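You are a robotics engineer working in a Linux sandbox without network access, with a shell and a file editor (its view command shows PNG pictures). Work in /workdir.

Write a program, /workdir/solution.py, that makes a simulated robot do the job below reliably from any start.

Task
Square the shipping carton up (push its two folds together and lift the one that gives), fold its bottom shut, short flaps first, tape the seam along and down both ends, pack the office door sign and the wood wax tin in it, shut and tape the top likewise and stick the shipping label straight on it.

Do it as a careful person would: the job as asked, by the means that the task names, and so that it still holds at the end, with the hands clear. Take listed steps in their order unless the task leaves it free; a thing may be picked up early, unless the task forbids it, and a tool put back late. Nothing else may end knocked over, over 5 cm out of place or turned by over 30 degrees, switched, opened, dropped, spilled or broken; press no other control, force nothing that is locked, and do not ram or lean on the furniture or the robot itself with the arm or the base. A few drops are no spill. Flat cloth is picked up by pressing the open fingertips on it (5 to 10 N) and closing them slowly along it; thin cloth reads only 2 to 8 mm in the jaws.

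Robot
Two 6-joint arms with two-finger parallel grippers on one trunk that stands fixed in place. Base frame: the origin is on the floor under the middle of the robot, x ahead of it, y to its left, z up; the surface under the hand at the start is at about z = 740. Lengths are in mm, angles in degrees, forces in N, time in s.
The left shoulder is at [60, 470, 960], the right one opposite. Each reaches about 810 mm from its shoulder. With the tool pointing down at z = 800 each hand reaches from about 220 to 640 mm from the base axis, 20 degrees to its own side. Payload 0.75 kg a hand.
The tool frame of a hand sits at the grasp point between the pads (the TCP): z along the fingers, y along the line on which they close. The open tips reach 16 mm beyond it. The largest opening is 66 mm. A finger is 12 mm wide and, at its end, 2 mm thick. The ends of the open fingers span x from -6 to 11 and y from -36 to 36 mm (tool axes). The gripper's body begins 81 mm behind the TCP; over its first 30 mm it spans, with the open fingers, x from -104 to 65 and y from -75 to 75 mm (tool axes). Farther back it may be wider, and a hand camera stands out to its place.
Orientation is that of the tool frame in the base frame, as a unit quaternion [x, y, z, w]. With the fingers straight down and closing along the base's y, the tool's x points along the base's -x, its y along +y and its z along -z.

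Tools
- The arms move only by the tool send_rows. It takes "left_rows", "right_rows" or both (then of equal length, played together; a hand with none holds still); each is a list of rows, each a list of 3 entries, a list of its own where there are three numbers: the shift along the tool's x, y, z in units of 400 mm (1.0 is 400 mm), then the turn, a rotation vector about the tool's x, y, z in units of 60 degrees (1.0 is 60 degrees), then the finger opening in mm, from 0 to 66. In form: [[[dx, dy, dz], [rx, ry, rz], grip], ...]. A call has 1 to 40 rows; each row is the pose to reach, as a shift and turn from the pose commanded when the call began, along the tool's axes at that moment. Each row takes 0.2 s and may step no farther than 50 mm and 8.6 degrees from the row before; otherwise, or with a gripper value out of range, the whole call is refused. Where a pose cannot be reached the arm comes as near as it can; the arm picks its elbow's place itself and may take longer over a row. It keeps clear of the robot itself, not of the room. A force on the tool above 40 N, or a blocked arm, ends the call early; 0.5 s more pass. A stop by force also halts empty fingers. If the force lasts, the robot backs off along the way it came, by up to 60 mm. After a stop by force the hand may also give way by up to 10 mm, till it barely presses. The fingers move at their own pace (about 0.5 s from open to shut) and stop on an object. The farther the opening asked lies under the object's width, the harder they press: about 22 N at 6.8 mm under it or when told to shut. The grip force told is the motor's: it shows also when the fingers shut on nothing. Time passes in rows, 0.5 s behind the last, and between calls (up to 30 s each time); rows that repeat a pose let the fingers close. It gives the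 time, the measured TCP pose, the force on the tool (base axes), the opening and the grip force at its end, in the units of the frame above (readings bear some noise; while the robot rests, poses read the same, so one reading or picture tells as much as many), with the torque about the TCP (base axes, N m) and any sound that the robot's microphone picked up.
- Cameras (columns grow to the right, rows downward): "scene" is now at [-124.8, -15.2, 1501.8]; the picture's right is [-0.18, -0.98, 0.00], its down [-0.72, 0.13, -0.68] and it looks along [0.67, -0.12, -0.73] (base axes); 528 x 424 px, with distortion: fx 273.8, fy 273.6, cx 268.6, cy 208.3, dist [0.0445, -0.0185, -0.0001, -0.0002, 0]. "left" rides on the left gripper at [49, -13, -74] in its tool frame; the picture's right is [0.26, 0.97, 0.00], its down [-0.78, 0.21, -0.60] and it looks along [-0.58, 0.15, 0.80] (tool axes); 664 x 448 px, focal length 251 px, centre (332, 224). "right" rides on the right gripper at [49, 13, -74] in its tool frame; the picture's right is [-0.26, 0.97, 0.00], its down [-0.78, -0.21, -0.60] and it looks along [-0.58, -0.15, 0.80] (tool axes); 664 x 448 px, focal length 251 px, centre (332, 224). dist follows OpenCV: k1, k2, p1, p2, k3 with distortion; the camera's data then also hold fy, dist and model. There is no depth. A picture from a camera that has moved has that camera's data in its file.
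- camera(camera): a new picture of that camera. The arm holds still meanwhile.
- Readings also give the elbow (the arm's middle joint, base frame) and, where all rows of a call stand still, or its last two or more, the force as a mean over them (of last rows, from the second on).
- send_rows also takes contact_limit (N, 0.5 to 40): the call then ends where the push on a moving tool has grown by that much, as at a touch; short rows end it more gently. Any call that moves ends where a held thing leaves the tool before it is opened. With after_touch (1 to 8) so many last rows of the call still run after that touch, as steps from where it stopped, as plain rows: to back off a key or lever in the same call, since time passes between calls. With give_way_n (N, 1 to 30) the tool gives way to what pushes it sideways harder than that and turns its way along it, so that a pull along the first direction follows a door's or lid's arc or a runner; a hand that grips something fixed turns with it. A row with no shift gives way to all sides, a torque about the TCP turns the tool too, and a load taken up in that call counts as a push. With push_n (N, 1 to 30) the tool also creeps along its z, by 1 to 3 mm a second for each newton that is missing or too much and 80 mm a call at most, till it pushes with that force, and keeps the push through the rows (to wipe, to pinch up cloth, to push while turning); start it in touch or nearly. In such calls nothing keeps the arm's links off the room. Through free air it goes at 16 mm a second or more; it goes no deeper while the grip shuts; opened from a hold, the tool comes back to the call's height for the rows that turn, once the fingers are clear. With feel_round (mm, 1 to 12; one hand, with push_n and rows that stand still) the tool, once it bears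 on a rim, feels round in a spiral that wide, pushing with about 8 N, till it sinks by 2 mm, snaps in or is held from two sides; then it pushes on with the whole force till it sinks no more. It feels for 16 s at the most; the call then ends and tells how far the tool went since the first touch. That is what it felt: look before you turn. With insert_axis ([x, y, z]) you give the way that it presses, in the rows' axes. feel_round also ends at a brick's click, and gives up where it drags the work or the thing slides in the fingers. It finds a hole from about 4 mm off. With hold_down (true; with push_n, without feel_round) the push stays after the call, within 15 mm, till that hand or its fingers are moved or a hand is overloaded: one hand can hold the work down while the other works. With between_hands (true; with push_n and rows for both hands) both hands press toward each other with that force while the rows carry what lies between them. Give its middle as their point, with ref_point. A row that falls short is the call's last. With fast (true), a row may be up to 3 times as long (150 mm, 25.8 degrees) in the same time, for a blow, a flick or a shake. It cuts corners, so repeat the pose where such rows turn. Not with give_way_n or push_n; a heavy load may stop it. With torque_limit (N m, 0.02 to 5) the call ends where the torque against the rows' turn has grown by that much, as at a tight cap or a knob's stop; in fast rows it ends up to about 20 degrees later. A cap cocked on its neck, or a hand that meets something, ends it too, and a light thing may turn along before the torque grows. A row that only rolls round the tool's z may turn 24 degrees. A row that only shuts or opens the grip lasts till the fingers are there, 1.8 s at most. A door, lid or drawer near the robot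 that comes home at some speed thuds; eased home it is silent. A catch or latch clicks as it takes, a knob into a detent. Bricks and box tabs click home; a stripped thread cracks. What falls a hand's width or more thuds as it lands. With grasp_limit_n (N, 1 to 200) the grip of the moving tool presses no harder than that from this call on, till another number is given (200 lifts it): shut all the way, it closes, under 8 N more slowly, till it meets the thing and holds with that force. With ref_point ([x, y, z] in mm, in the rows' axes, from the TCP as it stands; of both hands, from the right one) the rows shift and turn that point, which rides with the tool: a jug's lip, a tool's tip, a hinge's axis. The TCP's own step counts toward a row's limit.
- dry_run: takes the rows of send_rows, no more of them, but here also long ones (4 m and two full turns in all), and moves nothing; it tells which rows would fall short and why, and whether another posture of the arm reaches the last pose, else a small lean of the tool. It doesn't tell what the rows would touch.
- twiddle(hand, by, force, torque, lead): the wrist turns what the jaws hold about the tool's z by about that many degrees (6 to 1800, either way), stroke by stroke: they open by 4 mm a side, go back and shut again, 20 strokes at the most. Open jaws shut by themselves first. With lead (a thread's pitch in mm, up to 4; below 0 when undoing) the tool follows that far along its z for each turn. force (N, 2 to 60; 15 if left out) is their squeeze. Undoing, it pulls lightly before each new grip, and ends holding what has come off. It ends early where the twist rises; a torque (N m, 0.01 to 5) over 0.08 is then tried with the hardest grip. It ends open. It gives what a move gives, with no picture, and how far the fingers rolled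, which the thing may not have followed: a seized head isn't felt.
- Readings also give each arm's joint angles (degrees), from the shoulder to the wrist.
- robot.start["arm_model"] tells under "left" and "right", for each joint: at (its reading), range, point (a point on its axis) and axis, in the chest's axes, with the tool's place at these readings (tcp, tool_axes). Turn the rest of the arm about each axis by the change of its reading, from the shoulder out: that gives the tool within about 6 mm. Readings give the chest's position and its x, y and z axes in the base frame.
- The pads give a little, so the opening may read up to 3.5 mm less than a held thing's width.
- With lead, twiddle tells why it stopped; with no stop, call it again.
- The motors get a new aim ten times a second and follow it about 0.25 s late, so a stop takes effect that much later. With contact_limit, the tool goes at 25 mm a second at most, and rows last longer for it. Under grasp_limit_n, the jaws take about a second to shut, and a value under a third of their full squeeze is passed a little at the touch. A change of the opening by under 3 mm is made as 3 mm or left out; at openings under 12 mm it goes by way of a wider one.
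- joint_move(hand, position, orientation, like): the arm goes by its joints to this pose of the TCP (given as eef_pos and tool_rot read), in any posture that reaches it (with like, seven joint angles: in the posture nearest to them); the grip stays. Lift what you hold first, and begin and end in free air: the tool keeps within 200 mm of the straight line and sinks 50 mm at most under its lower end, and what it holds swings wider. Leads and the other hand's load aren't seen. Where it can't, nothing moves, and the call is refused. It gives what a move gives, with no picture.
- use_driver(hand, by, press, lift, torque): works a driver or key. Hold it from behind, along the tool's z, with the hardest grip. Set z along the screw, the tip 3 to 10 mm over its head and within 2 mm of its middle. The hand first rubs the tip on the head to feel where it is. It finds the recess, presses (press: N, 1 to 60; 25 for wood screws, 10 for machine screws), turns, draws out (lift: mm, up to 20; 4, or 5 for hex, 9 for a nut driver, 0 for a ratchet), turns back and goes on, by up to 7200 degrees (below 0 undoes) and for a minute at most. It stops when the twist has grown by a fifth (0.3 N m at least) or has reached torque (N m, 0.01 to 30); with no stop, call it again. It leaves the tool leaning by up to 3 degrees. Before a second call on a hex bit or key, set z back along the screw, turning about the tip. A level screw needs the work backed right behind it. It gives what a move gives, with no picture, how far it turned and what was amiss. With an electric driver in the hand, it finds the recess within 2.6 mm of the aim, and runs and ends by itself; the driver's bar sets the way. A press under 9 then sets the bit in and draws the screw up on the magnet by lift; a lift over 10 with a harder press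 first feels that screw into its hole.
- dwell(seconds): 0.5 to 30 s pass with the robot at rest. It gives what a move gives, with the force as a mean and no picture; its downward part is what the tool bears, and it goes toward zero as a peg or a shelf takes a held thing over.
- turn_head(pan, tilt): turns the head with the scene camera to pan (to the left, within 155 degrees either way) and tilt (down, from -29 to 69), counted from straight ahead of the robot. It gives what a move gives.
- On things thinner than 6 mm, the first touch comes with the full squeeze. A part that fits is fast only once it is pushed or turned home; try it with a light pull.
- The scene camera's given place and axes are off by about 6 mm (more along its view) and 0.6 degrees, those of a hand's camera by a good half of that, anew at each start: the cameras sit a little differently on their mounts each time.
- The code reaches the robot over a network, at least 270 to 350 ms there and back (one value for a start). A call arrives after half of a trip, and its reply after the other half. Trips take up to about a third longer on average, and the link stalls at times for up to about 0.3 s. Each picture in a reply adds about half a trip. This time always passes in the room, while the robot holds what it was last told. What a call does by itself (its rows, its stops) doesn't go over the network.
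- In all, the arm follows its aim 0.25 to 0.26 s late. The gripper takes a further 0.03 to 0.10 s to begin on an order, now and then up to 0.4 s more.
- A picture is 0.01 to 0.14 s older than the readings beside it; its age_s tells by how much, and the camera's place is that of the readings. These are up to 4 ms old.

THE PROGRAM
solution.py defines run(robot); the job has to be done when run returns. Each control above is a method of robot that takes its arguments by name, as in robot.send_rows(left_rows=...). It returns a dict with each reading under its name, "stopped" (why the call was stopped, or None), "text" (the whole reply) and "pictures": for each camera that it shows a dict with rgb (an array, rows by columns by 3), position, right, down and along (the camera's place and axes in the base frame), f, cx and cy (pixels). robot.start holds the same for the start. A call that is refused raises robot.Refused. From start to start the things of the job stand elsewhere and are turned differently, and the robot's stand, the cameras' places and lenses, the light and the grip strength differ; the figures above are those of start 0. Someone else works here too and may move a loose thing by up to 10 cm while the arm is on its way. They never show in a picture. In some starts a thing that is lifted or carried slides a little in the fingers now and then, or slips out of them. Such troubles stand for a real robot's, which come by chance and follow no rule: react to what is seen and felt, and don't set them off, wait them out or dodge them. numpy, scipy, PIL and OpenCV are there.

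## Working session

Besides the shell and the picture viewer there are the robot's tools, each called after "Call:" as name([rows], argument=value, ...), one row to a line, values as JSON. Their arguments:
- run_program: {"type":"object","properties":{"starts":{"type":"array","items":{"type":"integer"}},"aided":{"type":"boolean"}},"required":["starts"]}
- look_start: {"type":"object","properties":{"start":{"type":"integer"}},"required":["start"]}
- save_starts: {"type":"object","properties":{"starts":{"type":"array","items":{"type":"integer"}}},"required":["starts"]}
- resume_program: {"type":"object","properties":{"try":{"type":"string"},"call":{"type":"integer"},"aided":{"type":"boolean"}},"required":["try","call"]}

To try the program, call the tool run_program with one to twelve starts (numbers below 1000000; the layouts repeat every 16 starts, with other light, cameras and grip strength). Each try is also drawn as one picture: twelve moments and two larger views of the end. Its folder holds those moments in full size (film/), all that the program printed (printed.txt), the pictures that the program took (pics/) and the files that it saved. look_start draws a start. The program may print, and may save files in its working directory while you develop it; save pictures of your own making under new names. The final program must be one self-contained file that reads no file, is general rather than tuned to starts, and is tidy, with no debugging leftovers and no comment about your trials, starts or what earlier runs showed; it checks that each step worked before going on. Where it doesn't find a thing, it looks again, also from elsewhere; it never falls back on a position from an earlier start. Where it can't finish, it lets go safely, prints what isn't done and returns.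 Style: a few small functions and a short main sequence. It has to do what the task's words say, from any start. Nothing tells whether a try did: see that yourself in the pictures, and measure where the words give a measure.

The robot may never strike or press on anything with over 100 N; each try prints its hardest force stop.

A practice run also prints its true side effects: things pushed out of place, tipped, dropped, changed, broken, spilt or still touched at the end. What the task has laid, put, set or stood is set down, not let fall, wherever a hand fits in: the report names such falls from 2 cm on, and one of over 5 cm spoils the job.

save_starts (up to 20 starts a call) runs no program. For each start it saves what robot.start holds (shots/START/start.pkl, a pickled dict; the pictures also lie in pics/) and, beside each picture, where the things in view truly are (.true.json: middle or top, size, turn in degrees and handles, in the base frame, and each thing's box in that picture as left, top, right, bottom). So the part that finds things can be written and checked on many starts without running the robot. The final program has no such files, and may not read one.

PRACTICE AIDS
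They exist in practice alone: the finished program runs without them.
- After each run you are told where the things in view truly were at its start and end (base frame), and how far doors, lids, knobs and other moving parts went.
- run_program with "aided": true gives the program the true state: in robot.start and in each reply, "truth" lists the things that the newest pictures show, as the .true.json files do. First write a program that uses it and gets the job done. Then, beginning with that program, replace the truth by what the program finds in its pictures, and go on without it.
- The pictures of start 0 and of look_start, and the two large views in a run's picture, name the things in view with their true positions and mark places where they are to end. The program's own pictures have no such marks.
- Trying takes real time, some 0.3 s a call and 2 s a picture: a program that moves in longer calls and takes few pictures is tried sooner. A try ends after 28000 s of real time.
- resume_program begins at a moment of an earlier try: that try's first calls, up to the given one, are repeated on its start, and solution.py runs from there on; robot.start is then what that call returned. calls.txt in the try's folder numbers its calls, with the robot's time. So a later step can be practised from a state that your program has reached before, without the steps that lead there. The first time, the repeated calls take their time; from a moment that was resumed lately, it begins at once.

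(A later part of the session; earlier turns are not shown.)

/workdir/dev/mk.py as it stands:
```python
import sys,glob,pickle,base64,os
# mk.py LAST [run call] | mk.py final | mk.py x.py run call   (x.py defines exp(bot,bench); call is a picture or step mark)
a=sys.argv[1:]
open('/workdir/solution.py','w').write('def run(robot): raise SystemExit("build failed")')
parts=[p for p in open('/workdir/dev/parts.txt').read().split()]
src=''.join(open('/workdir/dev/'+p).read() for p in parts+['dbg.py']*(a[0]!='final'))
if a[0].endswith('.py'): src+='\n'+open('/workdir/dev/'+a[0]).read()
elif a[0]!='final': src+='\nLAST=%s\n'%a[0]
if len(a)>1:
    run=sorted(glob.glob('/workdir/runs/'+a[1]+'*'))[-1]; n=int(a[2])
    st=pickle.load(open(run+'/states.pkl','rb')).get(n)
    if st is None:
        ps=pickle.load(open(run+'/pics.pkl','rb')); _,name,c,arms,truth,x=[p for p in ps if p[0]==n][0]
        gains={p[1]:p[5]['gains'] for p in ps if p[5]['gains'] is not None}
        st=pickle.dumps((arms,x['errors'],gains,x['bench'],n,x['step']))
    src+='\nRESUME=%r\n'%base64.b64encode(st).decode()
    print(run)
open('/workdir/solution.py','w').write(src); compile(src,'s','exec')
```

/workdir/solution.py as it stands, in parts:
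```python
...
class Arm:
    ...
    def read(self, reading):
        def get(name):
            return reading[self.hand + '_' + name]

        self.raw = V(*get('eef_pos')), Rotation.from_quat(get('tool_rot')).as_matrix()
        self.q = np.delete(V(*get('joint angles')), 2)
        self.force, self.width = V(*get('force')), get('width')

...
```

```bash
cd /workdir; sed -n 1,420p dev/job.py
```

```text
# ---------------------------------------------------------------- the sign and the tin

def grasp_room(bench, thing, place):
    """The gap between the other things and the hand that grasps there. The feeder stands as high as its camera."""
    feeder = bench.label.outline()
    return min(place.gap(bench.obstacles(thing), -15, 15, -45, 45), place.gap(feeder, -25, 10, -55, 55),
               place.gap(feeder, -85, 0, -30, 5))


def grasp_place(bench, thing, place, shifts):
    """Where the left hand best takes the thing, at one of these shifts along it, and turned which way."""
    def merit(grasp):
        return min(grasp_ease(grasp), 10) + min(grasp_room(bench, thing, grasp), 10) - abs(grasp.yaw - away) / 30 \
            - norm(grasp.o - place.o) / 10

    away = heading(place.o - SHOULDER['left'])
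    if thing is bench.tin:
        return max((Pose(*place.o[:2], away + turn) for turn in range(-105, 106, 15)), key=merit)
    return max((Pose(*place(shift)[:2], away + wrap(place.yaw + flip - away, 360)) for flip in (0, 180) for shift in shifts),
               key=merit)


def pick_up(bot, bench, thing, shifts=(0,)):
    """Picks the sign or the tin up, and tells how far from its middle."""
    def over(place):
        place = grasp_place(bench, thing, place, shifts)
        return reaching('left', place(-35, 0, 125), grasp_axes(place), 66, 0)

    middle = bench.close_in(thing, over)
    place = thing.place = grasp_place(bench, thing, middle, shifts)
    thing.axes = rot(Z, -place.yaw) @ reaching('left', place(0, 0, 21), grasp_axes(place), ahead=0)[1]
    bot.fly(left=thing.carried(place, 95))
    bot.move(left=thing.carried(place, 34), step=15)
    bot.settle('left')
    bot.move(left=thing.carried(place, 0), step=10)
    thing.take(bot)
    bot.move(left=thing.carried(place, 60), step=15)
    return -place.local(middle.o)[0]


def set_down(bot, thing, place):
    bot.move(left=thing.carried(place, 24), step=20)
    bot.settle('left', tolerance=3, tries=1)
    bot.move(left=thing.carried(place, -3), step=6)
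    thing.let_go(bot, 66)
    thing.place = place
    bot.move(left=thing.carried(place, 105))


def put_aside(bot, bench, thing):
    spot = bench.free_spot(thing)
    shift = pick_up(bot, bench, thing, range(-45, 46, 15))
    height = 60 if bench.label.place.gap(np.linspace(thing.place.o, spot.o, 12), *bench.label.bounds) > 120 else 120
    bot.move(left=[thing.carried(thing.place, height), thing.carried(spot, height)], step=25)
    set_down(bot, thing, Pose(*spot(shift)[:2], spot.yaw))
    check(bench.find(thing).near(spot, 30, 91), 'the %s is not where it was put' % thing.name)


def make_room(bot, bench):
    """Moves the sign and the tin aside, out of the room that the work on the carton takes."""
    for thing in sorted((bench.sign, bench.tin), key=lambda thing: -bench.find(thing).o[1]):
        if thing.outline()[:, 1].min() < 245:
            put_aside(bot, bench, thing)


def pack(bot, bench, thing, side):
    """Sets a thing down in the carton, on that side of its middle line."""
    box = bench.carton((upright, SPREAD))
    place = thing.sight(bench.view, thing.region, 290, thing.turns)
    if (not place or box.gap([place.o], -110, 110, -75, 75) < 0) and bench.holds(thing):
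        return
    if grasp_room(bench, thing, grasp_place(bench, thing, bench.find(thing), [0])) < -5:
        put_aside(bot, bench, thing)
    pick_up(bot, bench, thing)

    def at(v, z, tilt):
        return box(3, v * side, z), rot(box.u, tilt * side) @ rot(Z, box.yaw) @ thing.axes

    bot.move(left=thing.carried(thing.place, 225))
    bench.hover(left=at(0, 140, 0))
    bot.move(left=at(0, 20, 0))
    bot.settle('left', tolerance=3, tries=2)
    bot.move(left=[at(14, -15, 8), at(31, -45, 16), at(31, -77, 16)], step=7, turn=3)
    check(box.local(bot.left.pose[0])[2] < -58, 'the %s does not go down into the carton' % thing.name)
    thing.let_go(bot, thing.width + 9)
    bot.move(left=[at(24, -35, 16), at(0, 20, 0), at(0, 140, 0)], step=12, turn=4)
    thing.place = None
    check(bench.holds(thing), 'the %s is not in the carton' % thing.name)


# ---------------------------------------------------------------- opening the carton

def opening_axes(flat):
    return {hand: rot(flat.v, 33 * MIRROR[hand]) @ frame(-Z, -flat.u) for hand in HANDS}


def opening_room(flat, things, edge):
    """The least clearance that opening the carton has where it lies."""
    axes = opening_axes(flat)
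    reach = [spare_reach(h, flat(u, -25, z) - TIP * axes[h][:, 2], axes[h])
             for h, u, z in (('left', -128, 0), ('right', 284, 0), ('right', -20, 75))]
    return min(flat.gap(things, -215, 260, -127, 127), flat.gap(things, -260, -128, -90, 80),
               flat.gap(things, 260, 410, -100, 0), min(flat(-215, -127)[0], flat(260, -127)[0]) - PLATE + 15,
               min(flat(-140, -35)[0], flat(290, -35)[0]) - edge - 5, flat(-40)[1] + 175, *reach)


def opening_place(flat, things, edge):
    """A place near the flat carton's own with room to open it."""
    def merit(place):
        sweep = flat.toward(place, .5).gap(things, -110, 260, -127, 127)
        return min(opening_room(place, things, edge), 35) + min(sweep, 0) - norm(place(75) - flat(75)) / 40 \
            - abs(place.yaw - flat.yaw) / 8

    return max((Pose(x, y, yaw) for x in range(310, int(edge) + 140, 10) for y in range(-260, 30, 10)
                for yaw in range(-105, -69, 5)), key=merit)


def drag(bot, bench, goal):
    """Slides the flat carton under the open fingertips. It only turns on the way, so a short way takes a detour."""
    flat = bench.box
    detour = X * np.clip(2 * abs(goal.yaw - flat.yaw) - norm(goal(75) - flat(75)) / 2, 0, 40)
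    places = [flat.toward(goal, t) for t in np.linspace(0, 1, 9)]
    points = [place(75) + detour * (1 - abs(k - 4) / 4) for k, place in enumerate(places)]

    def at(k, z, pull=0):
        force = unit(points[k] - points[k - 1] + Z) * pull
        return reaching('right', points[k] + Z * z, frame(-Z, -places[k].u), 66, force=force)

    bench.hover(right=at(0, 110))
    bot.move(right=at(0, 35), step=15)
    bot.settle('right', tolerance=3, tries=2)
    bot.move(right=at(0, 16), step=10)
    bot.move(right=(None,), hold=7, push_n=19)
    bot.move(right=[at(k, 16, 9) for k in range(1, 9)] + [at(8, 16)], step=12, turn=3, hold=2, push_n=19)
    bot.move(right=[at(8, 30), at(8, 90)], step=15)
    bench.box = goal


def press_down(bot, hand, force, path):
    """Follows a path while the hand bears down with that force."""
    bot.push_on(**{hand: path}, step=5, hold=1, push_n=force, insert_axis=list(bot.arms[hand].sent[1].T @ -Z))


def square_up(bot, bench):
    """Pushes the folds together, lifts the right one and bends the tube past square, since it springs back.

    With its rear finger on the table, the right hand meets the fold between its two layers, where it gives best.
    """
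    flat, right = bench.box, bot.right
    u, axes = flat.u, opening_axes(flat)

    def stop(at, z, lean=0):
        return reaching('left', flat(at, -25, z), rot(flat.v, -lean) @ axes['left'], 0)

    def fold(tip, push=0):
        return reaching('right', tip, axes['right'], 14, force=-u * push)

    def arc(angles, push, radius=150):
        return [fold(hinge + u * (radius * cos(a) - 4) + Z * radius * sin(a), push) for a in angles]

    bench.hover(left=stop(-126, 90), right=fold(flat(282, -25, 90)))
    bot.move(left=stop(-126, 20), right=fold(flat(282, -25, 24)))
    bot.settle(*HANDS, tolerance=2.5, tries=2)
    press_down(bot, 'left', 5, [stop(-126, 2)] * 5 + [stop(-108, 2)])
    press_down(bot, 'right', 3, [fold(flat(282, -25, 6))] * 5 + [fold(flat(264, -25, 6), push) for push in (0, 18)])
    hinge = V(*(right.tip - u * 150)[:2], TABLE + 4)
    bot.push_on(right=arc([12], 17), step=3)
    bot.push_on(right=arc([15], 15) + arc([20], 13) + arc([25], 10), step=6)
    bot.push_on(left=stop(-110, 5, 12), right=arc((35, 45, 55, 65), 6), step=8)
    bot.push_on(right=arc((75, 82, 89), 2, 148), step=6)
    press_down(bot, 'right', 12, [(None,)] * 6)
    bot.push_on(left=[stop(-130, 14, 12), stop(-180, 70, 12), stop(-310, 230, 12)], step=12)
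    bot.push_on(right=arc(range(93, 130, 3), 2, 147), step=8, hold=8)
    bot.push_on(right=arc(range(120, 84, -5), 0), step=10)
    bot.push_on(right=(right.aim[0] - right.aim[1][:, 2] * 40, None, 24), step=6)
    bot.push_on(right=(right.aim[0] + Z * 60,))


def stand_up(bot, bench):
    """Pinches the upper long flap at the near end and lets the carton hang from it, that end up."""
    shift, rise = 75 * cos(bench.state[0]), 75 * sin(bench.state[0])
    tube, goal = Pose(*bench.box(shift)[:2], bench.box.yaw), bench.site

    def path(flip, spin):
        def at(t, up=0, back=0, grip=0):
            axes = rot(Z, tube.yaw + spin * t) @ rot(X, -90 * min(1, t / .65))
            centre = tube.toward(goal, t)(0, 0, np.interp(t, (0, .2, .55, .8, 1), (rise + 2, 150, 172, 150, 140)))
            p = centre + axes @ (V(shift, -50, rise) + rot(X, -np.interp(t, (0, .1), (8, 15))) @ V(0, -66, 0))
            z = axes @ rot(X, -np.interp(t, (0, .2), (25, 15))) @ Y
            return p + Z * up - z * back, frame(z, np.cross(axes[:, 0], z) * flip), grip

        return [at(0, 70, 70, 60), at(0, -4, 50, 60), at(0, -4, 0, 60), at(0, 4)] + [at(t / 15) for t in range(1, 16)]

    turn = wrap(goal.yaw - tube.yaw, 180)
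    ways = [(hand, path(flip, turn + more)) for hand in HANDS for flip in (1, -1) for more in (0, -180, 180)]
    ways.sort(key=lambda option: -ease(*option))
    hand, way = next((option for option in ways[:4] if bot.can_follow(*option)), ways[0])
    arm = bot.arms[hand]
    bench.hover(**{hand: way[0]})
    bot.move(**{hand: way[1]})
    bot.settle(hand, tolerance=3, tries=2)
    bot.move(**{hand: way[2]}, step=12)
    bot.move(**{hand: way[3]}, hold=3)
    check(arm.width > 1.5, 'the flap was missed')
    bot.move(**{hand: way[4:]}, step=20, turn=5)
    p, R = arm.aim
    plumb = rot(np.cross(R[:, 2], -Z), 12) @ R
    bot.move(**{hand: (p - Z * (14 - arm.miss()[2]) + (R - plumb)[:, 2] * 66, plumb)}, step=4, turn=2)
    bot.grip(**{hand: 40})
    bot.rise(hand, 70)
    bench.box = goal


def erect(bot, bench):
    """Opens the flat carton and stands it on its top flaps."""
    for patience in range(8):
        flat = bench.carton(*LYING, *ERECT)
        if bench.shape is inverted:
            return
        if bench.state[0] > 30:
            stand_up(bot, bench)
            continue
        things = bench.obstacles()
        goal, room = opening_place(flat, things, bench.edge), opening_room(flat, things, bench.edge)
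        if room < min(15, opening_room(goal, things, bench.edge) - 14) - 5 * patience:
            drag(bot, bench, goal)
        else:
            square_up(bot, bench)
    raise Trouble('the carton does not stand up')


# ---------------------------------------------------------------- moving the carton

def carry(bot, bench, goal, bends=()):
    """Takes the open carton to the goal by its short flaps, and there shears it through these angles."""
    box, shear, goal = bench.box, bench.state[0], goal.at(bench.box.o[2])

    def at(hand, flip, place, angle, z, grip=0):
        wall = bearing(place.yaw + angle) * MIRROR[hand]
        return reaching(hand, place(111 * MIRROR[hand], 0, z) - wall * 45, frame(-Z, np.cross(wall, Z) * flip), grip, 0)

    lifted = [(box.toward(goal, t), shear + (90 - shear) * t, 60) for t in (0, .25, .5, .75, 1)]
    lifted += [(goal, angle, 57) for angle in bends]
    flips = {h: max((1, -1), key=lambda flip: ease(h, [at(h, flip, *s) for s in lifted])) for h in HANDS}

    def both(*station):
        return {h: at(h, flips[h], *station) for h in HANDS}

    bench.hover(**both(box, shear, 120, 56))
    bot.move(**both(box, shear, 46, 56))
    bot.settle(*HANDS, tolerance=4, tries=1)
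    bot.grip(left=0, right=0, hold=3)
    check(min(bot.left.width, bot.right.width) > 1.5, 'a short flap was missed')
    bot.move(**together(*[both(*station) for station in lifted]), step=10, turn=4)
    bot.move(**both(goal, 90, 42), step=5)
    bot.grip(left=40, right=40)
    bot.move(**both(goal, 90, 125, 40))
    bench.box = goal


def swivel(bot, bench, goal, depth):
    """Slides and turns the standing carton on the table, with the open fingers astride two opposite corners."""
    def at(place, gap):
        out = bearing(place.yaw - 45)
        return {h: reaching(h, place(114 * m, -79 * m) + out * m * (gap - 28),
                            frame(-out * m * cos(72) - Z * sin(72), np.cross(out, Z) * m), 66) for h, m in MIRROR.items()}

    start = bench.box.raised(-depth)
    goal = goal.at(start.o[2])
    bench.hover(**at(start.raised(140), 45))
    bot.move(**at(start.raised(5), 30))
    bot.settle(*HANDS, tolerance=4, tries=2)
    bot.move(**together(*[at(start.toward(goal, t / 6), -1) for t in range(7)]), step=8, turn=3)
    bot.move(**together(at(goal, 35), at(goal.raised(140), 55)), step=15)
    bench.box = goal


def bring(bot, bench, goal, shape, *states):
    """Gets the standing carton, in one of these states, square and to the goal. Gives the middle of its top."""
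    for tolerance in 22, 25, 30, 35:
        box = bench.carton(*[(shape, state) for state in states])
        square, tube = bench.state[0] > 80, shape is inverted and max(bench.state[2::2]) < 30
        if square and box.near(goal, tolerance, 13 if tube else tolerance / 3):
            return box
        if tube:
            carry(bot, bench, goal, () if square else [*range(100, 161, 10), *[160] * 12, *range(150, 89, -10)])
        else:
            swivel(bot, bench, goal, 72 if shape is inverted and states == (SHUT,) else 12)
    raise Trouble('the carton does not stand square in its place')


def make_square(bot, bench):
    bring(bot, bench, bench.site.turned(8), inverted, SKEW, OPEN)


def clamp(place, roll, lean, gap, squeeze=0):
    """Both hands' poses with the open fingertips at the carton's end walls, rolled about its length."""
    poses = {}
    for hand in HANDS:
        out, y = place.u * MIRROR[hand], rot(place.u, roll) @ place.v * MIRROR[hand]
        z, tip = -out * cos(lean) - Z * sin(lean), place.o + out * (114 + gap)
        R = frame(z - y * (y @ z), y)
        poses[hand] = *loaded(hand, tip - TIP * R[:, 2], R, (-out * squeeze, tip)), 66
    return poses


def roll_over(bot, bench, goal):
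    """Takes the carton between both hands and sets it on its taped bottom. The tips only hold square to a wall."""
    start, high, goal = bench.box.raised(-70), goal.at(TABLE + 175), goal.at(TABLE + 70)
    bench.hover(**clamp(start.raised(90), -25, 20, 60))
    bot.move(**clamp(start.raised(8), -25, 7, 20))
    bot.settle(*HANDS, tolerance=3, tries=2)
    bot.move(**together(clamp(start, -25, 7, 0), clamp(start, -25, 7, 0, 11)), step=6, hold=1)
    bot.move(**together(clamp(start.raised(40), -25, 7, 0, 11), clamp(high, -25, 7, 0, 11)), step=15, turn=4)
    bot.move(**together(*[clamp(high, roll, 7, 0, 11) for roll in range(-15, 156, 10)]), turn=5)
    bot.move(**clamp(goal.raised(25), 155, 7, 0, 11), step=15)
    bot.move(**clamp(goal.raised(-14), 155, 7, 0, 11), step=4)
    bot.move(**together(clamp(goal, 155, 7, 0), clamp(goal.raised(8), 155, 7, 25)), step=8)
    bot.move(**clamp(goal.raised(180), 155, 30, 70))


def turn_over(bot, bench):
    """Sets the carton on its taped bottom. Either way up it has the same outline, so the tape tells."""
    x = max(320, bench.edge + 70)
    goal = Pose(x, max(.7 * x - 275, bench.gun.outline()[:, 1].max() + 320), -90)
    bench.carton((inverted, SHUT))
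    if bench.taped() > .5:
        bring(bot, bench, goal, inverted, SHUT)
        roll_over(bot, bench, goal)
        bench.box = goal
        bench.carton((inverted, SHUT))
        check(bench.taped() < .5, 'the carton has not turned over')
    bench.carton((upright, OPEN))


# ---------------------------------------------------------------- the flaps

def leaning(box, hand, lean):
    """Tool axes that lean back along the carton toward the hand's side, closing across it as far as the wrist rolls."""
    way = bearing(-38 if hand == 'left' and -62 < box.yaw < -38 else box.yaw) * MIRROR[hand]
    return frame(-Z * cos(lean) - way * sin(lean), np.cross(Z, way))


def spread_flaps(bot, bench, shape):
    """Bends the long flaps outward with the backs of the fingers, so that a hand fits in between."""
    box = bench.carton((shape, OPEN), (shape, SPREAD))

    def at(v, z, push=0):
        return {h: reaching(h, box(0, -v * m, z), rot(box.u, 15 * m) @ leaning(box, h, 25), 0,
                            force=-(box.v * m + Z * .3) * push * (1 - .16 * m)) for h, m in MIRROR.items()}

    bench.hover(**at(55, 135))
    bot.move(**at(48, 48))
    bot.settle(*HANDS, tolerance=4, tries=1)
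    bot.move(**together(at(60, 46, 4), at(88, 44, 8.3)), step=6, hold=8)
    bot.move(**together(at(55, 50), at(55, 170)), step=15)


def fold_short_flap(bot, bench, shape, hand):
    """Folds the short flap on the hand's side, the right one first, far past level, since it springs back.

    The open tube easily goes out of square. So the first flap is pushed with a finger's pad, which doesn't slip, while
    the other hand holds the opposite flap. The second one is pushed near the long flap that the other hand holds.
    """
    if hand == 'right':
        box = bring(bot, bench, bench.site, shape, SKEW, SPREAD, HALF)
        other, grasp, axes = 'left', box(-111, 0, 44), frame(-Z, box.u)
        lane, astride, shift = 0, (44, -90), -6
    else:
        box = bring(bot, bench, bench.site, shape, HALF, FOLDED)
        other, grasp, axes = 'right', box(70, -85, 44), rot(box.u, 10) @ leaning(box, 'right', 20)
        lane, astride, shift = -45, (0, 0), 0
    out = MIRROR[hand]

    def hold(height, grip):
        return reaching(other, grasp - axes[:, 2] * height, axes, grip, 0)

    def at(u, z, lean=0, push=0, opening=0, roll=0):
        tip, R = box(u * out, np.interp(z, (12, 48), (shift, lane)), z - 8), leaning(box, hand, lean) @ rot(Z, roll)
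        return reaching(hand, tip + R[:, 1] * opening / 2, R, opening, force=-box.u * out * push)

    arc = [at(112 - radius * sin(a) + 7 * cos(a), radius * cos(a) + 4 * sin(a), 13, push, *astride)
           for a, radius, push in ((0, 58, 3), (18, 58, 6), (35, 58, 6), (52, 56, 4), (70, 52, 2), (90, 48, 0))]
    bench.hover(**{hand: at(135, 130, 13, 0, *astride), other: hold(85, 48)})
    bot.move(**{hand: at(135, 60, 13, 0, *astride), other: hold(0, 48)})
    bot.settle(*HANDS, tolerance=4, tries=2)
    bot.grip(**{other: 0}, hold=3)
    check(bot.arms[other].width > 1.5, 'a flap was missed')
    bot.move(**{hand: arc + [at(68, 2, 3, 0, astride[0]), at(68, 2, 3)]}, step=8)
    for _ in range(3):
        bot.move(**{hand: [at(72, -10), at(76, -32), at(83, -48, -3, -4)]}, step=8)
        _, aside, depth = box.local(bot.arms[hand].tip) * V(1, 1, -1)
        if depth > 32:
            break
        # The gripper's body has come down on a long flap, which tips the fingers toward that flap.
        shift -= 11 * np.sign(aside - shift)
        bot.move(**{hand: at(70, 4)}, step=10)
    bot.call('dwell', seconds=9)
    bot.move(**{hand: [at(78, -30), at(80, 5), at(80, 60), at(100, 140, 12)]}, step=20)
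    bot.grip(**{other: 40})
    bot.move(**{other: hold(100, 40)})
    check(depth > 32, 'the short flap does not go down')
    bench.carton((shape, HALF), (shape, FOLDED))
    check(bench.lies_folded(hand), 'the short flap has sprung back')


def crease_long_flaps(bot, bench, shape):
    """Bends both long flaps down at once, so that they stay half shut. One that is so already goes first."""
    box = bring(bot, bench, bench.site, shape, FOLDED, AJAR)

    def at(hand, v, z):
        lean, apart = np.interp(v, (20, 35, 65), (42, 35, 25)) + max(z - 55, 0) / 4, np.interp(v, (20, 35, 70), (12, 0, -12))
        return reaching(hand, box(apart * MIRROR[hand], -v * MIRROR[hand], z), leaning(box, hand, lean), 0)

    def both(v, z):
        return {hand: at(hand, v, z) for hand in HANDS}

    arc = [(96, 48)] + [(75 - 50 * sin(a) + 6 * cos(a), 50 * cos(a) + 5 * sin(a) - 4) for a in (*range(0, 91, 15), 100)]
```

```bash
cd /workdir; sed -n 421,810p dev/job.py
```

```text
    bench.hover(**both(127, 125))
    bot.move(**together(both(138, 80), both(125, 48)))
    bot.settle(*HANDS, tolerance=5, tries=1)
    for hands in sorted([hand] for hand in HANDS if bench.creased(hand)) + [[h for h in HANDS if not bench.creased(h)]]:
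        for station in arc * bool(hands):
            bot.lead(**{hand: at(hand, *station) for hand in hands})
    bot.call('dwell', seconds=4)
    bot.fly(**both(60, 150))
    bench.carton((shape, FOLDED), (shape, AJAR))
    check(all(map(bench.creased, HANDS)), 'a long flap has sprung back')


def press_shut(bot, bench):
    """Presses both creased flaps down with the left hand, astride the seam, and keeps it there."""
    box = bench.box

    def at(z, opening, push=0):
        return reaching('left', box(-55, 0, z), leaning(box, 'left', 38), opening, force=-Z * push)

    bench.hover(left=at(130, 66))
    bot.move(left=at(58, 66))
    bot.settle('left', tolerance=3, tries=2)
    bot.move(left=[at(32, 66), at(16, 66, 8)], step=6)
    for push in 15, 18, 21:
        bot.move(left=at(-3, 44, push), step=6, hold=1)
        if box.local(bot.left.tip)[2] < 5:
            break


# ---------------------------------------------------------------- the tape gun

ROLLER = V(141.5, -50.5, 0)


def gun_grip(x):
    """The tool's axes and point in the gun's frame, from the gun's pitch, three shifts, twist and roll in the jaws."""
    return turn_by((x[5], 0, x[4])).T @ rot(Y, -x[0]) @ frame(-Z, -Y), V(x[1], x[3] - 17, x[2])


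def gun_pose(origin, axes, grip):
    """The tool's pose that puts the held gun's frame there."""
    R, p = gun_grip(grip)
    return origin + axes @ p, axes @ R


def sight_grip(bot, bench):
    """Sees how the gun lies in the jaws, since it droops and may slide. True if two cameras agree on it."""
    p, R = bot.right.pose

    def held(parts):
        return lambda x: [p + (part - gun_grip(x)[1]) @ gun_grip(x)[0] @ R.T for part in parts]

    grip, _ = bot.view('right').fit('red', held(GUN_RED), bench.grip, (12, 8, 8, 1.5, 5, 2), (60, 40, 25, 12, 6, 3))
    grip, count = bot.view('scene').fit('gun', held(GUN_BODY), grip, (3, 3, 3, 3, 2, 2), (5, 3, 2, 2))
    bench.grip = grip if count > 18 else bench.grip
    return count > 18


def take_gun(bot, bench):
    """Takes the gun by its handle. The wrist can't follow a gun that points straight away, so the hand may go askew."""
    def at(place, z, pitch=33, twist=0):
        return *gun_pose(place(0, 0, 29 + z), rot(Z, place.yaw), (pitch, -43.4, 0, 0, twist, 0)), 60

    def comfort(place, *how):
        return min(ease('right', [at(place, z, *how) for z in range(0, 160, 20)]), 6)

    def best(merit):
        return max((0, 4, -4, 8, -8, 12, -12), key=merit)

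    def over(place, z):
        return at(place, z, 33, best(lambda twist: comfort(place, 33, twist)))

    gun = bench.gun
    bench.find(gun, bot.view('scene'))
    place = bench.close_in(gun, lambda place: over(place, 110))
    bot.move(right=over(place, 32))
    bot.settle('right', tolerance=2.5, tries=2)
    bot.move(right=over(place, 0), step=10)
    bot.settle('right', tolerance=3, tries=2)
    gun.take(bot)
    gun.home = gun.home or place.turned(best(lambda turn: comfort(place.turned(turn), 50)))
    bench.grip = V(42, -45, -4, 0, 0, 0)
    bot.move(right=[over(place, 60)[:2], over(place, 280)[:2]], step=15)


def return_gun(bot, bench):
    def at(z):
        return gun_pose(bench.gun.home(0, 0, 29 + z), rot(Z, bench.gun.home.yaw), bench.grip)

    bot.fly(right=at(280))
    bot.move(right=at(90), step=20)
    sight_grip(bot, bench)
    bot.move(right=at(30), step=10)
    bot.settle('right', tolerance=4, tries=2)
    press_down(bot, 'right', 4, [at(14)] * 9)
    bench.gun.let_go(bot, 60)
    bench.gun.place = bench.gun.home
    bot.rise('right', 130)


def tidy_gun(bot, bench):
    """Puts the gun back in its place, if it has come to lie elsewhere."""
    if not bench.find(bench.gun).near(bench.gun.home, 30, 12):
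        take_gun(bot, bench)
        return_gun(bot, bench)
        check(bench.find(bench.gun).near(bench.gun.home, 30, 12), 'the tape gun is out of place')


class Taper:
    """Leads the gun's roller along the carton's seam."""

    def __init__(self, bot, bench):
        self.bot, self.bench, self.bias, self.slope = bot, bench, np.zeros(3), None

    def pose(self, u, z, slope, along=0, up=0):
        """The tool's pose with the roller at (u, z), pushing with (along, up), and the gun rising at that slope."""
        box = self.bench.box
        x, y = box.u * cos(slope) - Z * sin(slope), box.u * sin(slope) + Z * cos(slope)
        axes, roller = np.column_stack([x, y, np.cross(x, y)]), box(u, 0, z)
        p, R = gun_pose(roller - axes @ ROLLER, axes, self.bench.grip)
        p, R = loaded('right', p, R, (box.u * along + Z * up, roller), (Z * 5, p + (roller - p) * .42))
        return p + box(*self.bias) - box.o, R

    def roller(self):
        (p, R), (axes, point) = self.bot.right.pose, gun_grip(self.bench.grip)
        return self.bench.box.local(p + R @ axes.T @ (ROLLER - point))

    def go(self, u, z, slope, *push, fix=(0, .7, 0), step=6, turn=3, hold=0):
        """Moves on, and takes that share of the roller's miss out of the later moves."""
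        self.slope = slope
        self.bot.push_on(right=self.pose(u, z, slope, *push), step=step, turn=turn, hold=hold)
        check(self.bench.gun.still_held(self.bot), 'the tape gun has slipped from the hand')
        self.bias -= (self.roller() - V(u, 0, z)) * V(*fix)
        return self.roller()

    def leave(self):
        """Draws the gun off the carton from wherever it has got to, which tears the tape."""
        u, _, z = self.roller()
        if self.slope and self.slope < 40:
            way = (-150, z, 28), (-175, z + 10, 40), (-170, 10, 55), (-120, 70, 70)
        else:
            way = (u + 35 * np.sign(u), z + 20, self.slope or 100), (np.clip(u + 35, -120, 150), 90, 80)
        self.bot.push_on(right=[self.pose(*station) for station in way], step=15)


def hold_aside(bot, box):
    """Moves the left hand off the seam, to hold the carton down by the far flap."""
    R, p = frame(-Z + bearing(box.yaw - 65), -bearing(box.yaw + 25)), bot.left.pose[0]
    bot.move(left=[(p + Z * 40,), (p + Z * 60 - box.u * 40 + box.v * 100,)], step=20)
    bot.fly(left=reaching('left', box(0, 62, 50), R, 0))
    bot.move(left=reaching('left', box(0, 54, 14), R))
    bot.settle('left', tolerance=3, tries=1)
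    bot.move(left=reaching('left', box(0, 54, -3), R, force=-Z * 14), step=6)


def lay_tape(bot, bench, gun):
    """Rolls the tape up the far end wall, along the seam and down the near end wall, and tears it off there.

    The gun twists in the jaws under load, so the edges are found by touch: the roller springs on where a face ends.
    """
    bot.fly(right=gun.pose(185, 60, 100))
    check(sight_grip(bot, bench), 'the tape gun is not to be seen in the hand')
    gun.go(155, -38, 135, fix=(.5, .8, .8), step=20, turn=6)
    bot.heard = ''
    gun.go(122, -38, 135, -7, fix=(0, .7, .5), hold=1)
    gun.go(122, -20, 131, -7)
    wall = gun.go(122, 0, 126, -7)[0]
    check('rip' in bot.heard, 'the tape does not take')
    for z in range(12, 45, 8):
        if gun.go(122, z, 126, -7)[0] < wall - 12:
            break
    gun.bias, top = gun.bias * V(1, 1, 0) + V(wall - 112, 0, 0), 6
    for u, slope in (80, 108), (40, 80):
        top = gun.go(u, top, slope, 0, -5)[2]
    hold_aside(bot, bench.box)
    for u, slope in (0, 75), (-45, 68), (-80, 56), (-105, 43):
        top = gun.go(u, top, slope, 0, -5)[2]
    for u in range(-118, -160, -10):
        low = gun.go(u, top, 42, 0, -5)[2]
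        if low < top - 10:
            break
    gun.go(u, low - 4, 35)
    for z in np.linspace(low - 6, -55, 3):
        gun.go(-124, z, 29, 7)


def tape_shut(bot, bench, shape):
    """Folds the long flaps of the carton's upper end shut and tapes them."""
    bench.carton((shape, FOLDED), (shape, AJAR), (shape, SHUT))
    if bench.taped() == 1:
        return
    if not all(map(bench.creased, HANDS)):
        crease_long_flaps(bot, bench, shape)
    bring(bot, bench, bench.taping_site.turned(-4), shape, AJAR, SHUT)
    press_shut(bot, bench)
    bench.carton((shape, SHUT), clear=False)
    check(bench.lies_shut(), 'the long flaps are not shut')
    check(bench.box.near(bench.taping_site, 35, 12), 'the carton has slid out of the reach of the gun')
    take_gun(bot, bench)
    gun = Taper(bot, bench)
    try:
        lay_tape(bot, bench, gun)
    finally:
        gun.leave()
    bot.rise('left', 120)
    return_gun(bot, bench)
    bench.carton((shape, SHUT))
    check(bench.taped() == 1, 'the tape does not cover the seam')


# ---------------------------------------------------------------- the label

def label_grasp(label, style, back=0, up=0, pitch=20):
    """The left hand's pose at a label's near end: the fingers nearly level, askew by the style's angle, either way up."""
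    askew, flip = style
    way = bearing(label.yaw + askew)
    return reaching('left', label(-43, -.47 * askew, up) - way * back, rot(label.v, pitch) @ frame(way, Z * flip))[:2]


def take_label(bot, bench, spot):
    """Pinches the end of the label that stands out from the feeder, and peels the label off."""
    def merit(style):
        poses = [label_grasp(place, style, *how) for place in (label.place.at(FEEDER), spot) for how in ((45, 90), (0, 0))]
        return min(ease('left', poses), 12) - abs(style[0]) / 10

    def at(place, *how):
        return label_grasp(place.at(FEEDER), label.style, *how)

    label = bench.label
    bench.find(label)
    label.style = max(((askew, flip) for askew in range(-45, 46, 15) for flip in (-1, 1)), key=merit)
    place = bench.close_in(label, lambda place: (*at(place, 45, 90), 30))
    bot.move(left=at(place, 40))
    bot.settle('left')
    bot.move(left=at(place), step=8)
    bot.settle('left', tries=2)
    bot.grip(left=0, hold=3)
    label.held = True
    bot.move(left=[at(place, back, up) for back, up in ((0, 15), (5, 40), (30, 90), (30, 150))], step=6)


def label_twist(bot, bench, spot):
    """Sees the label hang from the fingers, and tells how far it has turned in them."""
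    x, y, z = bot.left.tip
    seen, count = bot.view('scene').fit('paper', label_shape(z + 2, 30, (5, 94)), V(x, y, spot.yaw), (15, 15, 20), (8, 6, 4, 3, 2))
    bench.label.held = count > 6
    check(bench.label.held, 'the label is not in the hand')
    return seen[2] - spot.yaw if abs(seen[2] - spot.yaw) > 4 else 0


def return_label(bot, bench):
    def at(*how):
        return label_grasp(bench.label.place.at(FEEDER), bench.label.style, *how)

    bot.fly(left=at(0, 130))
    bot.move(left=at(0, 4), step=8)
    bench.label.let_go(bot, 20)
    bot.move(left=[at(45, 4), at(60, 130)], step=8)


def press_label(bot, place, stations):
    """Presses the label on at these stations along it, and stays on the last."""
    def at(u, z, push=0):
        return reaching('right', place(u, 0, z), leaning(place, 'right', 10), 0, force=-Z * push)

    if place.local(bot.right.tip)[2] > 40:
        bot.fly(right=at(stations[0], 80))
    for u in stations:
        bot.move(right=at(place.local(bot.right.tip)[0], 26), step=15)
        bot.move(right=[at(u, 26), at(u, 0, 5)], step=8, hold=1)


def lay_label(bot, bench):
    """Lays the label's far end on the carton, and holds it there while the left hand draws its finger off the glue."""
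    label = bench.label
    box = bench.box if label.held else bring(bot, bench, bench.taping_site, upright, SHUT)
    spot, twist = Pose(*box(0, 36)[:2], box.yaw, box.o[2]), 0
    if not label.held:
        take_label(bot, bench, spot)

    def held(up, pitch, back=0):
        sag = 100 - np.sqrt(100 ** 2 - min(up, 60) ** 2)
        p, R = label_grasp(Pose(*spot(sag)[:2], spot.yaw, spot.o[2]), label.style, back, up, pitch)
        return p, rot(Z, -twist) @ R

    bench.hover(left=held(130, 15))
    bot.move(left=held(75, 15))
    bot.settle('left', tolerance=3)
    twist = label_twist(bot, bench, spot)
    bot.move(left=held(75, 15))
    label.held = False
    bot.move(left=[held(45, 15), held(25, 20), held(0, 26)], step=6)
    press_label(bot, spot, (45, 20, 0))
    bot.grip(left=12)
    bot.move(left=held(5, 26, 35), step=6)
    bot.move(left=held(80, 26, 110), step=15)
    press_label(bot, spot, (-24, -46))


def stick_label(bot, bench):
    bench.carton((upright, SHUT))
    place = bench.labelled()
    if place:
        press_label(bot, place, (46, 0, -24, -46))
    else:
        lay_label(bot, bench)
    bot.rise('right', 100)
    bench.carton((upright, SHUT))
    place = bench.labelled()
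    check(place and place.near(bench.box, 70, 5), 'the label is not straight on the carton')


# ---------------------------------------------------------------- the job

TRIES = 4


def back_off(bot, bench, hand):
    """Lets go of the carton, and takes the hand up and out of the work."""
    arm = bot.arms[hand]
    if not any(thing.hand == hand and thing.still_held(bot) for thing in bench.things):
        bot.push_on(**{hand: (None, None, max(arm.grip, 30))}, hold=2)
    p, R = arm.pose
    out = p - R[:, 2] * 30 + Z * 20
    bot.push_on(**{hand: [(p + Z * 10, R), (out,), reaching(hand, V(*out[:2], max(out[2], 1030)), R, ahead=0)]}, step=15)


def withdraw(bot, bench, for_good):
    """Gets both hands clear, and sets down what they hold. The label stays in the hand for another try."""
    try:
        for hand in HANDS:
            back_off(bot, bench, hand)
        if bench.gun.held:
            return_gun(bot, bench)
        if bench.label.held and for_good:
            return_label(bot, bench)
        for thing in bench.sign, bench.tin:
            if thing.held:
                bot.fly(left=thing.carried(thing.place, 260))
                set_down(bot, thing, thing.place)
        bot.rest()
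    except Trouble as trouble:
        print('On the way out:', trouble)


def persist(bot, bench, step, *args):
    """Tries a step a few times, each time from a fresh look. True if it worked."""
    for attempt in range(1, TRIES + 1):
        try:
            step(bot, bench, *args)
            return True
        except Trouble as trouble:
            print('Trouble:', trouble)
            withdraw(bot, bench, attempt == TRIES)
    return False


def plan(bench):
    return [('calibrate the arms and cameras', calibrate),
            ('find the things', survey),
            ('make room', make_room),
            ('open the carton', erect),
            ('square it up', make_square),
            ('spread its long bottom flaps', spread_flaps, inverted),
            ('fold the first short bottom flap', fold_short_flap, inverted, 'right'),
            ('fold the second short bottom flap', fold_short_flap, inverted, 'left'),
            ('shut and tape the bottom', tape_shut, inverted),
            ('put the tape gun back', tidy_gun),
            ('turn the carton over', turn_over),
            ('spread its long top flaps', spread_flaps, upright),
            ('pack the door sign', pack, bench.sign, 1),
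            ('pack the wax tin', pack, bench.tin, -1),
            ('fold the first short top flap', fold_short_flap, upright, 'right'),
            ('fold the second short top flap', fold_short_flap, upright, 'left'),
            ('shut and tape the top', tape_shut, upright),
            ('put the tape gun back again', tidy_gun),
            ('stick the label on', stick_label)]


def run(robot):
    bot = Bot(robot)
    bench = Bench(bot)
    steps = plan(bench)
    while steps and persist(bot, bench, *steps[0][1:]):
        steps.pop(0)
    print('Not done: ' + ', '.join(step[0] for step in steps) if steps else 'Done.')
```

```bash
cd /workdir; sed -i 's/Pose(\*box(0, 36)\[:2\]/Pose(*box(0, 33)[:2]/' dev/job.py; grep -n "box(0, 33)" dev/job.py; python3 dev/mk.py final; wc solution.py; grep -n "P_\|pickle\|open(\|truth\|print(" solution.py; awk 'length>130' solution.py | wc -l; awk '{ if (length>m) m=length } END {print m}' solution.py; python3 - <<'E'
import ast,re,collections
s=open('/workdir/solution.py').read()
t=ast.parse(s)
names=[]
for n in ast.walk(t):
    if isinstance(n,(ast.FunctionDef,ast.ClassDef)): names.append(n.name)
for n in t.body:
    if isinstance(n,ast.Assign):
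        for x in ast.walk(n.targets[0]):
            if isinstance(x,ast.Name): names.append(x.id)
    if isinstance(n,(ast.Import,ast.ImportFrom)):
        for a in n.names: names.append((a.asname or a.name).split('.')[0])
for n in set(names):
    if len(re.findall(r'\b'+n+r'\b',s))<2: print('unused',n)
E
head -30 solution.py; cat dev/dbg.py | head -90
```

```text
697:    spot, twist = Pose(*box(0, 33)[:2], box.yaw, box.o[2]), 0
 1775 10435 79248 solution.py
1732:        print('On the way out:', trouble)
1742:            print('Trouble:', trouble)
1775:    print('Not done: ' + ', '.join(step[0] for step in steps) if steps else 'Done.')
2
135
unused __call__
unused run
import cv2
import numpy as np
from scipy.ndimage import binary_fill_holes, gaussian_filter1d, map_coordinates
from scipy.spatial.transform import Rotation

HANDS = ('left', 'right')
X, Y, Z = np.eye(3)
TABLE = 740.0
TIP = 16.0


class Trouble(Exception):
    """A step did not work."""


def check(condition, complaint):
    if not condition:
        raise Trouble(complaint)


# ---------------------------------------------------------------- geometry

def V(*a):
    return np.array(a, float)


def norm(v):
    return float(np.linalg.norm(v))




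# ---------------------------------------------------------------- DEV ONLY
import time as _tm, pickle as _pk, base64 as _b64, traceback as _tb, json as _js
np.set_printoptions(precision=1, suppress=True, linewidth=190)
class _D: n=0; log={}; out=open('log.txt','w'); pics=[]; truth=None; t=0; known={}; step=0
def P_(*a): print(*a,file=_D.out,flush=True)
def T(name):
    for x in _D.truth or []:
        if x['name']==name: return x
def I_(v): return '['+' '.join('%d'%round(float(x)) for x in v)+']'
def tstate():
    o=[]
    for x in _D.truth or []:
        n=x['name']
        if n.startswith('shipping carton'):
            n=''.join(w[0] for w in n.split()[2:]) if 'back' not in n else 'B'+''.join(w[0] for w in n.split()[3:])
            if 'now' in x:
                if abs(x['now'])>1 and n not in('Bw','rw') and not(n.endswith('bf') and _D.step>10 and x['now']>86): o.append('%s=%.0f'%(n,x['now']))
            elif n=='': o.append('C%s y%.0f t%s'%(I_(x['centre']),x['yaw'],x.get('tilt')))
    return ' '.join(sorted(o))
_call=Bot.call
def call(self,name,**a):
    t0=_tm.time()
    try: r=_call(self,name,**a)
    finally:
        t0=_tm.time()-t0
        if t0>25: P_('   SLOW %.0f s real'%t0)
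        if t0>200: raise RuntimeError('slow simulator')
    _D.n+=1; _D.t=r.get('clock',_D.t)
    if r.get('truth'):
        _D.truth=r['truth']
        for x in r['truth']:
            if x['name'] in ('office door sign','wood wax tin','red tape gun','label feeder','leaflet','shipping label'):
                old=_D.known.get(x['name'])
                if old is not None and norm(V(*x['centre'])-old)>8 and not any(a.grip<1 for a in self.arms.values()) and (x['name'] in('label feeder','leaflet') or x['centre'][2]<775): P_('   MOVED',x['name'],I_(old),I_(x['centre']),x.get('tilt'))
                _D.known[x['name']]=V(*x['centre'])
    if name=='camera':
        _D.pics.append((_D.n,a['camera'],{k:v for k,v in r['pictures'][a['camera']].items() if k!='rgb'},_pk.loads(_pk.dumps({h:x.__dict__ for h,x in self.arms.items()})),_D.truth,dict(errors=self.errors,gains=self.gains.get(a['camera']),bench=_bs(_D.bench),step=_D.step)))
        cv2.imwrite('p%03d_%s.png'%(_D.n,a['camera']),r['pictures'][a['camera']]['rgb'][:,:,::-1])
        if _D.step: P_('#%d pic %s'%(_D.n,a['camera']))
    ex=[l for l in r['text'].split('\n') if not l.startswith(('left_','right_','chest','head','clock','left joints','right joints','taken','stops so','stopped'))]
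    if ex: P_('   !',' | '.join(ex)[:200])
    return r
Bot.call=call
_play=Bot.play
def play(self,dense,options):
    st=_play(self,dense,options)
    s='#%d %.0fs %s'%(_D.n,_D.t,next((f.name for f in _tb.extract_stack()[::-1] if f.name not in('play','rise','push_on','move','fly','hover','rest','grip','settle','go','lead','take','let_go','press_down')),''))
    for h in dense:
        a=self.arms[h]; m=-a.miss()
        s+=' %s%s e%s F%s w%.0f'%(h[0].upper(),I_(a.pose[0]),I_(m[:3]),I_(a.force),a.width)
    if _D.step: P_(s,('STOP '+st[11:70]) if st else '',tstate())
    return st
Bot.play=play
_tp=Bench.taped
def taped(self):
    line=[self.box(u) for u in range(-105,106,15)]+[self.box(-114,0,z) for z in range(-10,-61,-10)]
    w=self.view.at(self.view.warm,np.array([[p+self.box.v*v for v in range(-52,53,2)] for p in line])); e=w-(w[:,:1]+w[:,-1:])/2; m=e>.13
    r=_tp(self); P_('   TAPED',r,I_(100*np.minimum(e[:,22],e[:,30])),'mid',I_([(np.arange(-52,53,2)[k].mean() if k.any() else 99) for k in m[[0,3,7,11,14,16]]])); return r
Bench.taped=taped
_hd=Bench.holds
def holds(self,thing):
    g=self.glance; vs=[]; self.glance=lambda *a:(vs.append(g(*a)),vs[0])[1]
    r=_hd(self,thing); del self.glance; floor=np.array([self.box(u,v,-78) for u in range(-90,91,4) for v in range(-56,57,4)])
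    P_('   HOLDS',thing.name,r,['%.3f'%vs[0].at(vs[0].colours[c][1],floor).mean() for c in('wood','lid')]); return r
Bench.holds=holds
def _pv(p): return None if p is None else (*p.values,p.o[2])
def _vp(v): return None if v is None else Pose(*v)
def _bs(b): return dict(edge=b.edge,site=_pv(b.site),box=_pv(b.box),shape=b.shape and b.shape.__name__,state=b.state,grip=b.grip,things=[(_pv(t.place),_pv(t.home),t.held) for t in b.things])
def _restore(b,s):
    b.edge,b.site,b.box,b.shape,b.state,b.grip=s['edge'],_vp(s['site']),_vp(s['box']),s['shape'] and globals()[s['shape']],s['state'],s['grip']
    if b.edge: far=max(b.edge-265,0); b.taping_site=Pose(340 + far, -130 - .6 * far, -41 - .11 * far)
    for t,(p,h,held) in zip(b.things,s['things']): t.place,t.home,t.held=_vp(p),_vp(h),held
def _mark(bot,bench):
    _D.log[_D.n]=_pk.dumps(({h:a.__dict__ for h,a in bot.arms.items()},bot.errors,bot.gains,_bs(bench),_D.n,_D.step))
    _pk.dump(_D.log,open('states.pkl','wb')); _pk.dump(_D.pics,open('pics.pkl','wb'))
def tbox():
    c=T('shipping carton inside')
    if c and c['top'][2]>800: return V(*c['top'][:2]),c['yaw']
    c=T('shipping carton inside'); a,b=T('shipping carton'),T('shipping carton back wall')
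    if a and b and a.get('tilt',0)>60: return (V(*a['centre'])+V(*b['centre']))[:2]/2,a['yaw']
    if a and a.get('tilt',0)<30 and c: return (V(*c['top'])+bearing(c['yaw']+90)*45)[:2],c['yaw']
_sc=Bench.sight_carton
def sight_carton(self,view,states,guess,reach,turns):
    m,shape,x=r=_sc(self,view,states,guess,reach,turns); t=tbox()
    P_('   CARTON %s %.2f'%(shape.__name__,m),I_(x),'err '+I_([*(x[:2]-t[0]),wrap(x[2]-t[1],180)]) if t else '',tstate())
    return r
Bench.sight_carton=sight_carton
_TN={'door sign':'office door sign','wax tin':'wood wax tin','tape gun':'red tape gun','label':'shipping label'}
```

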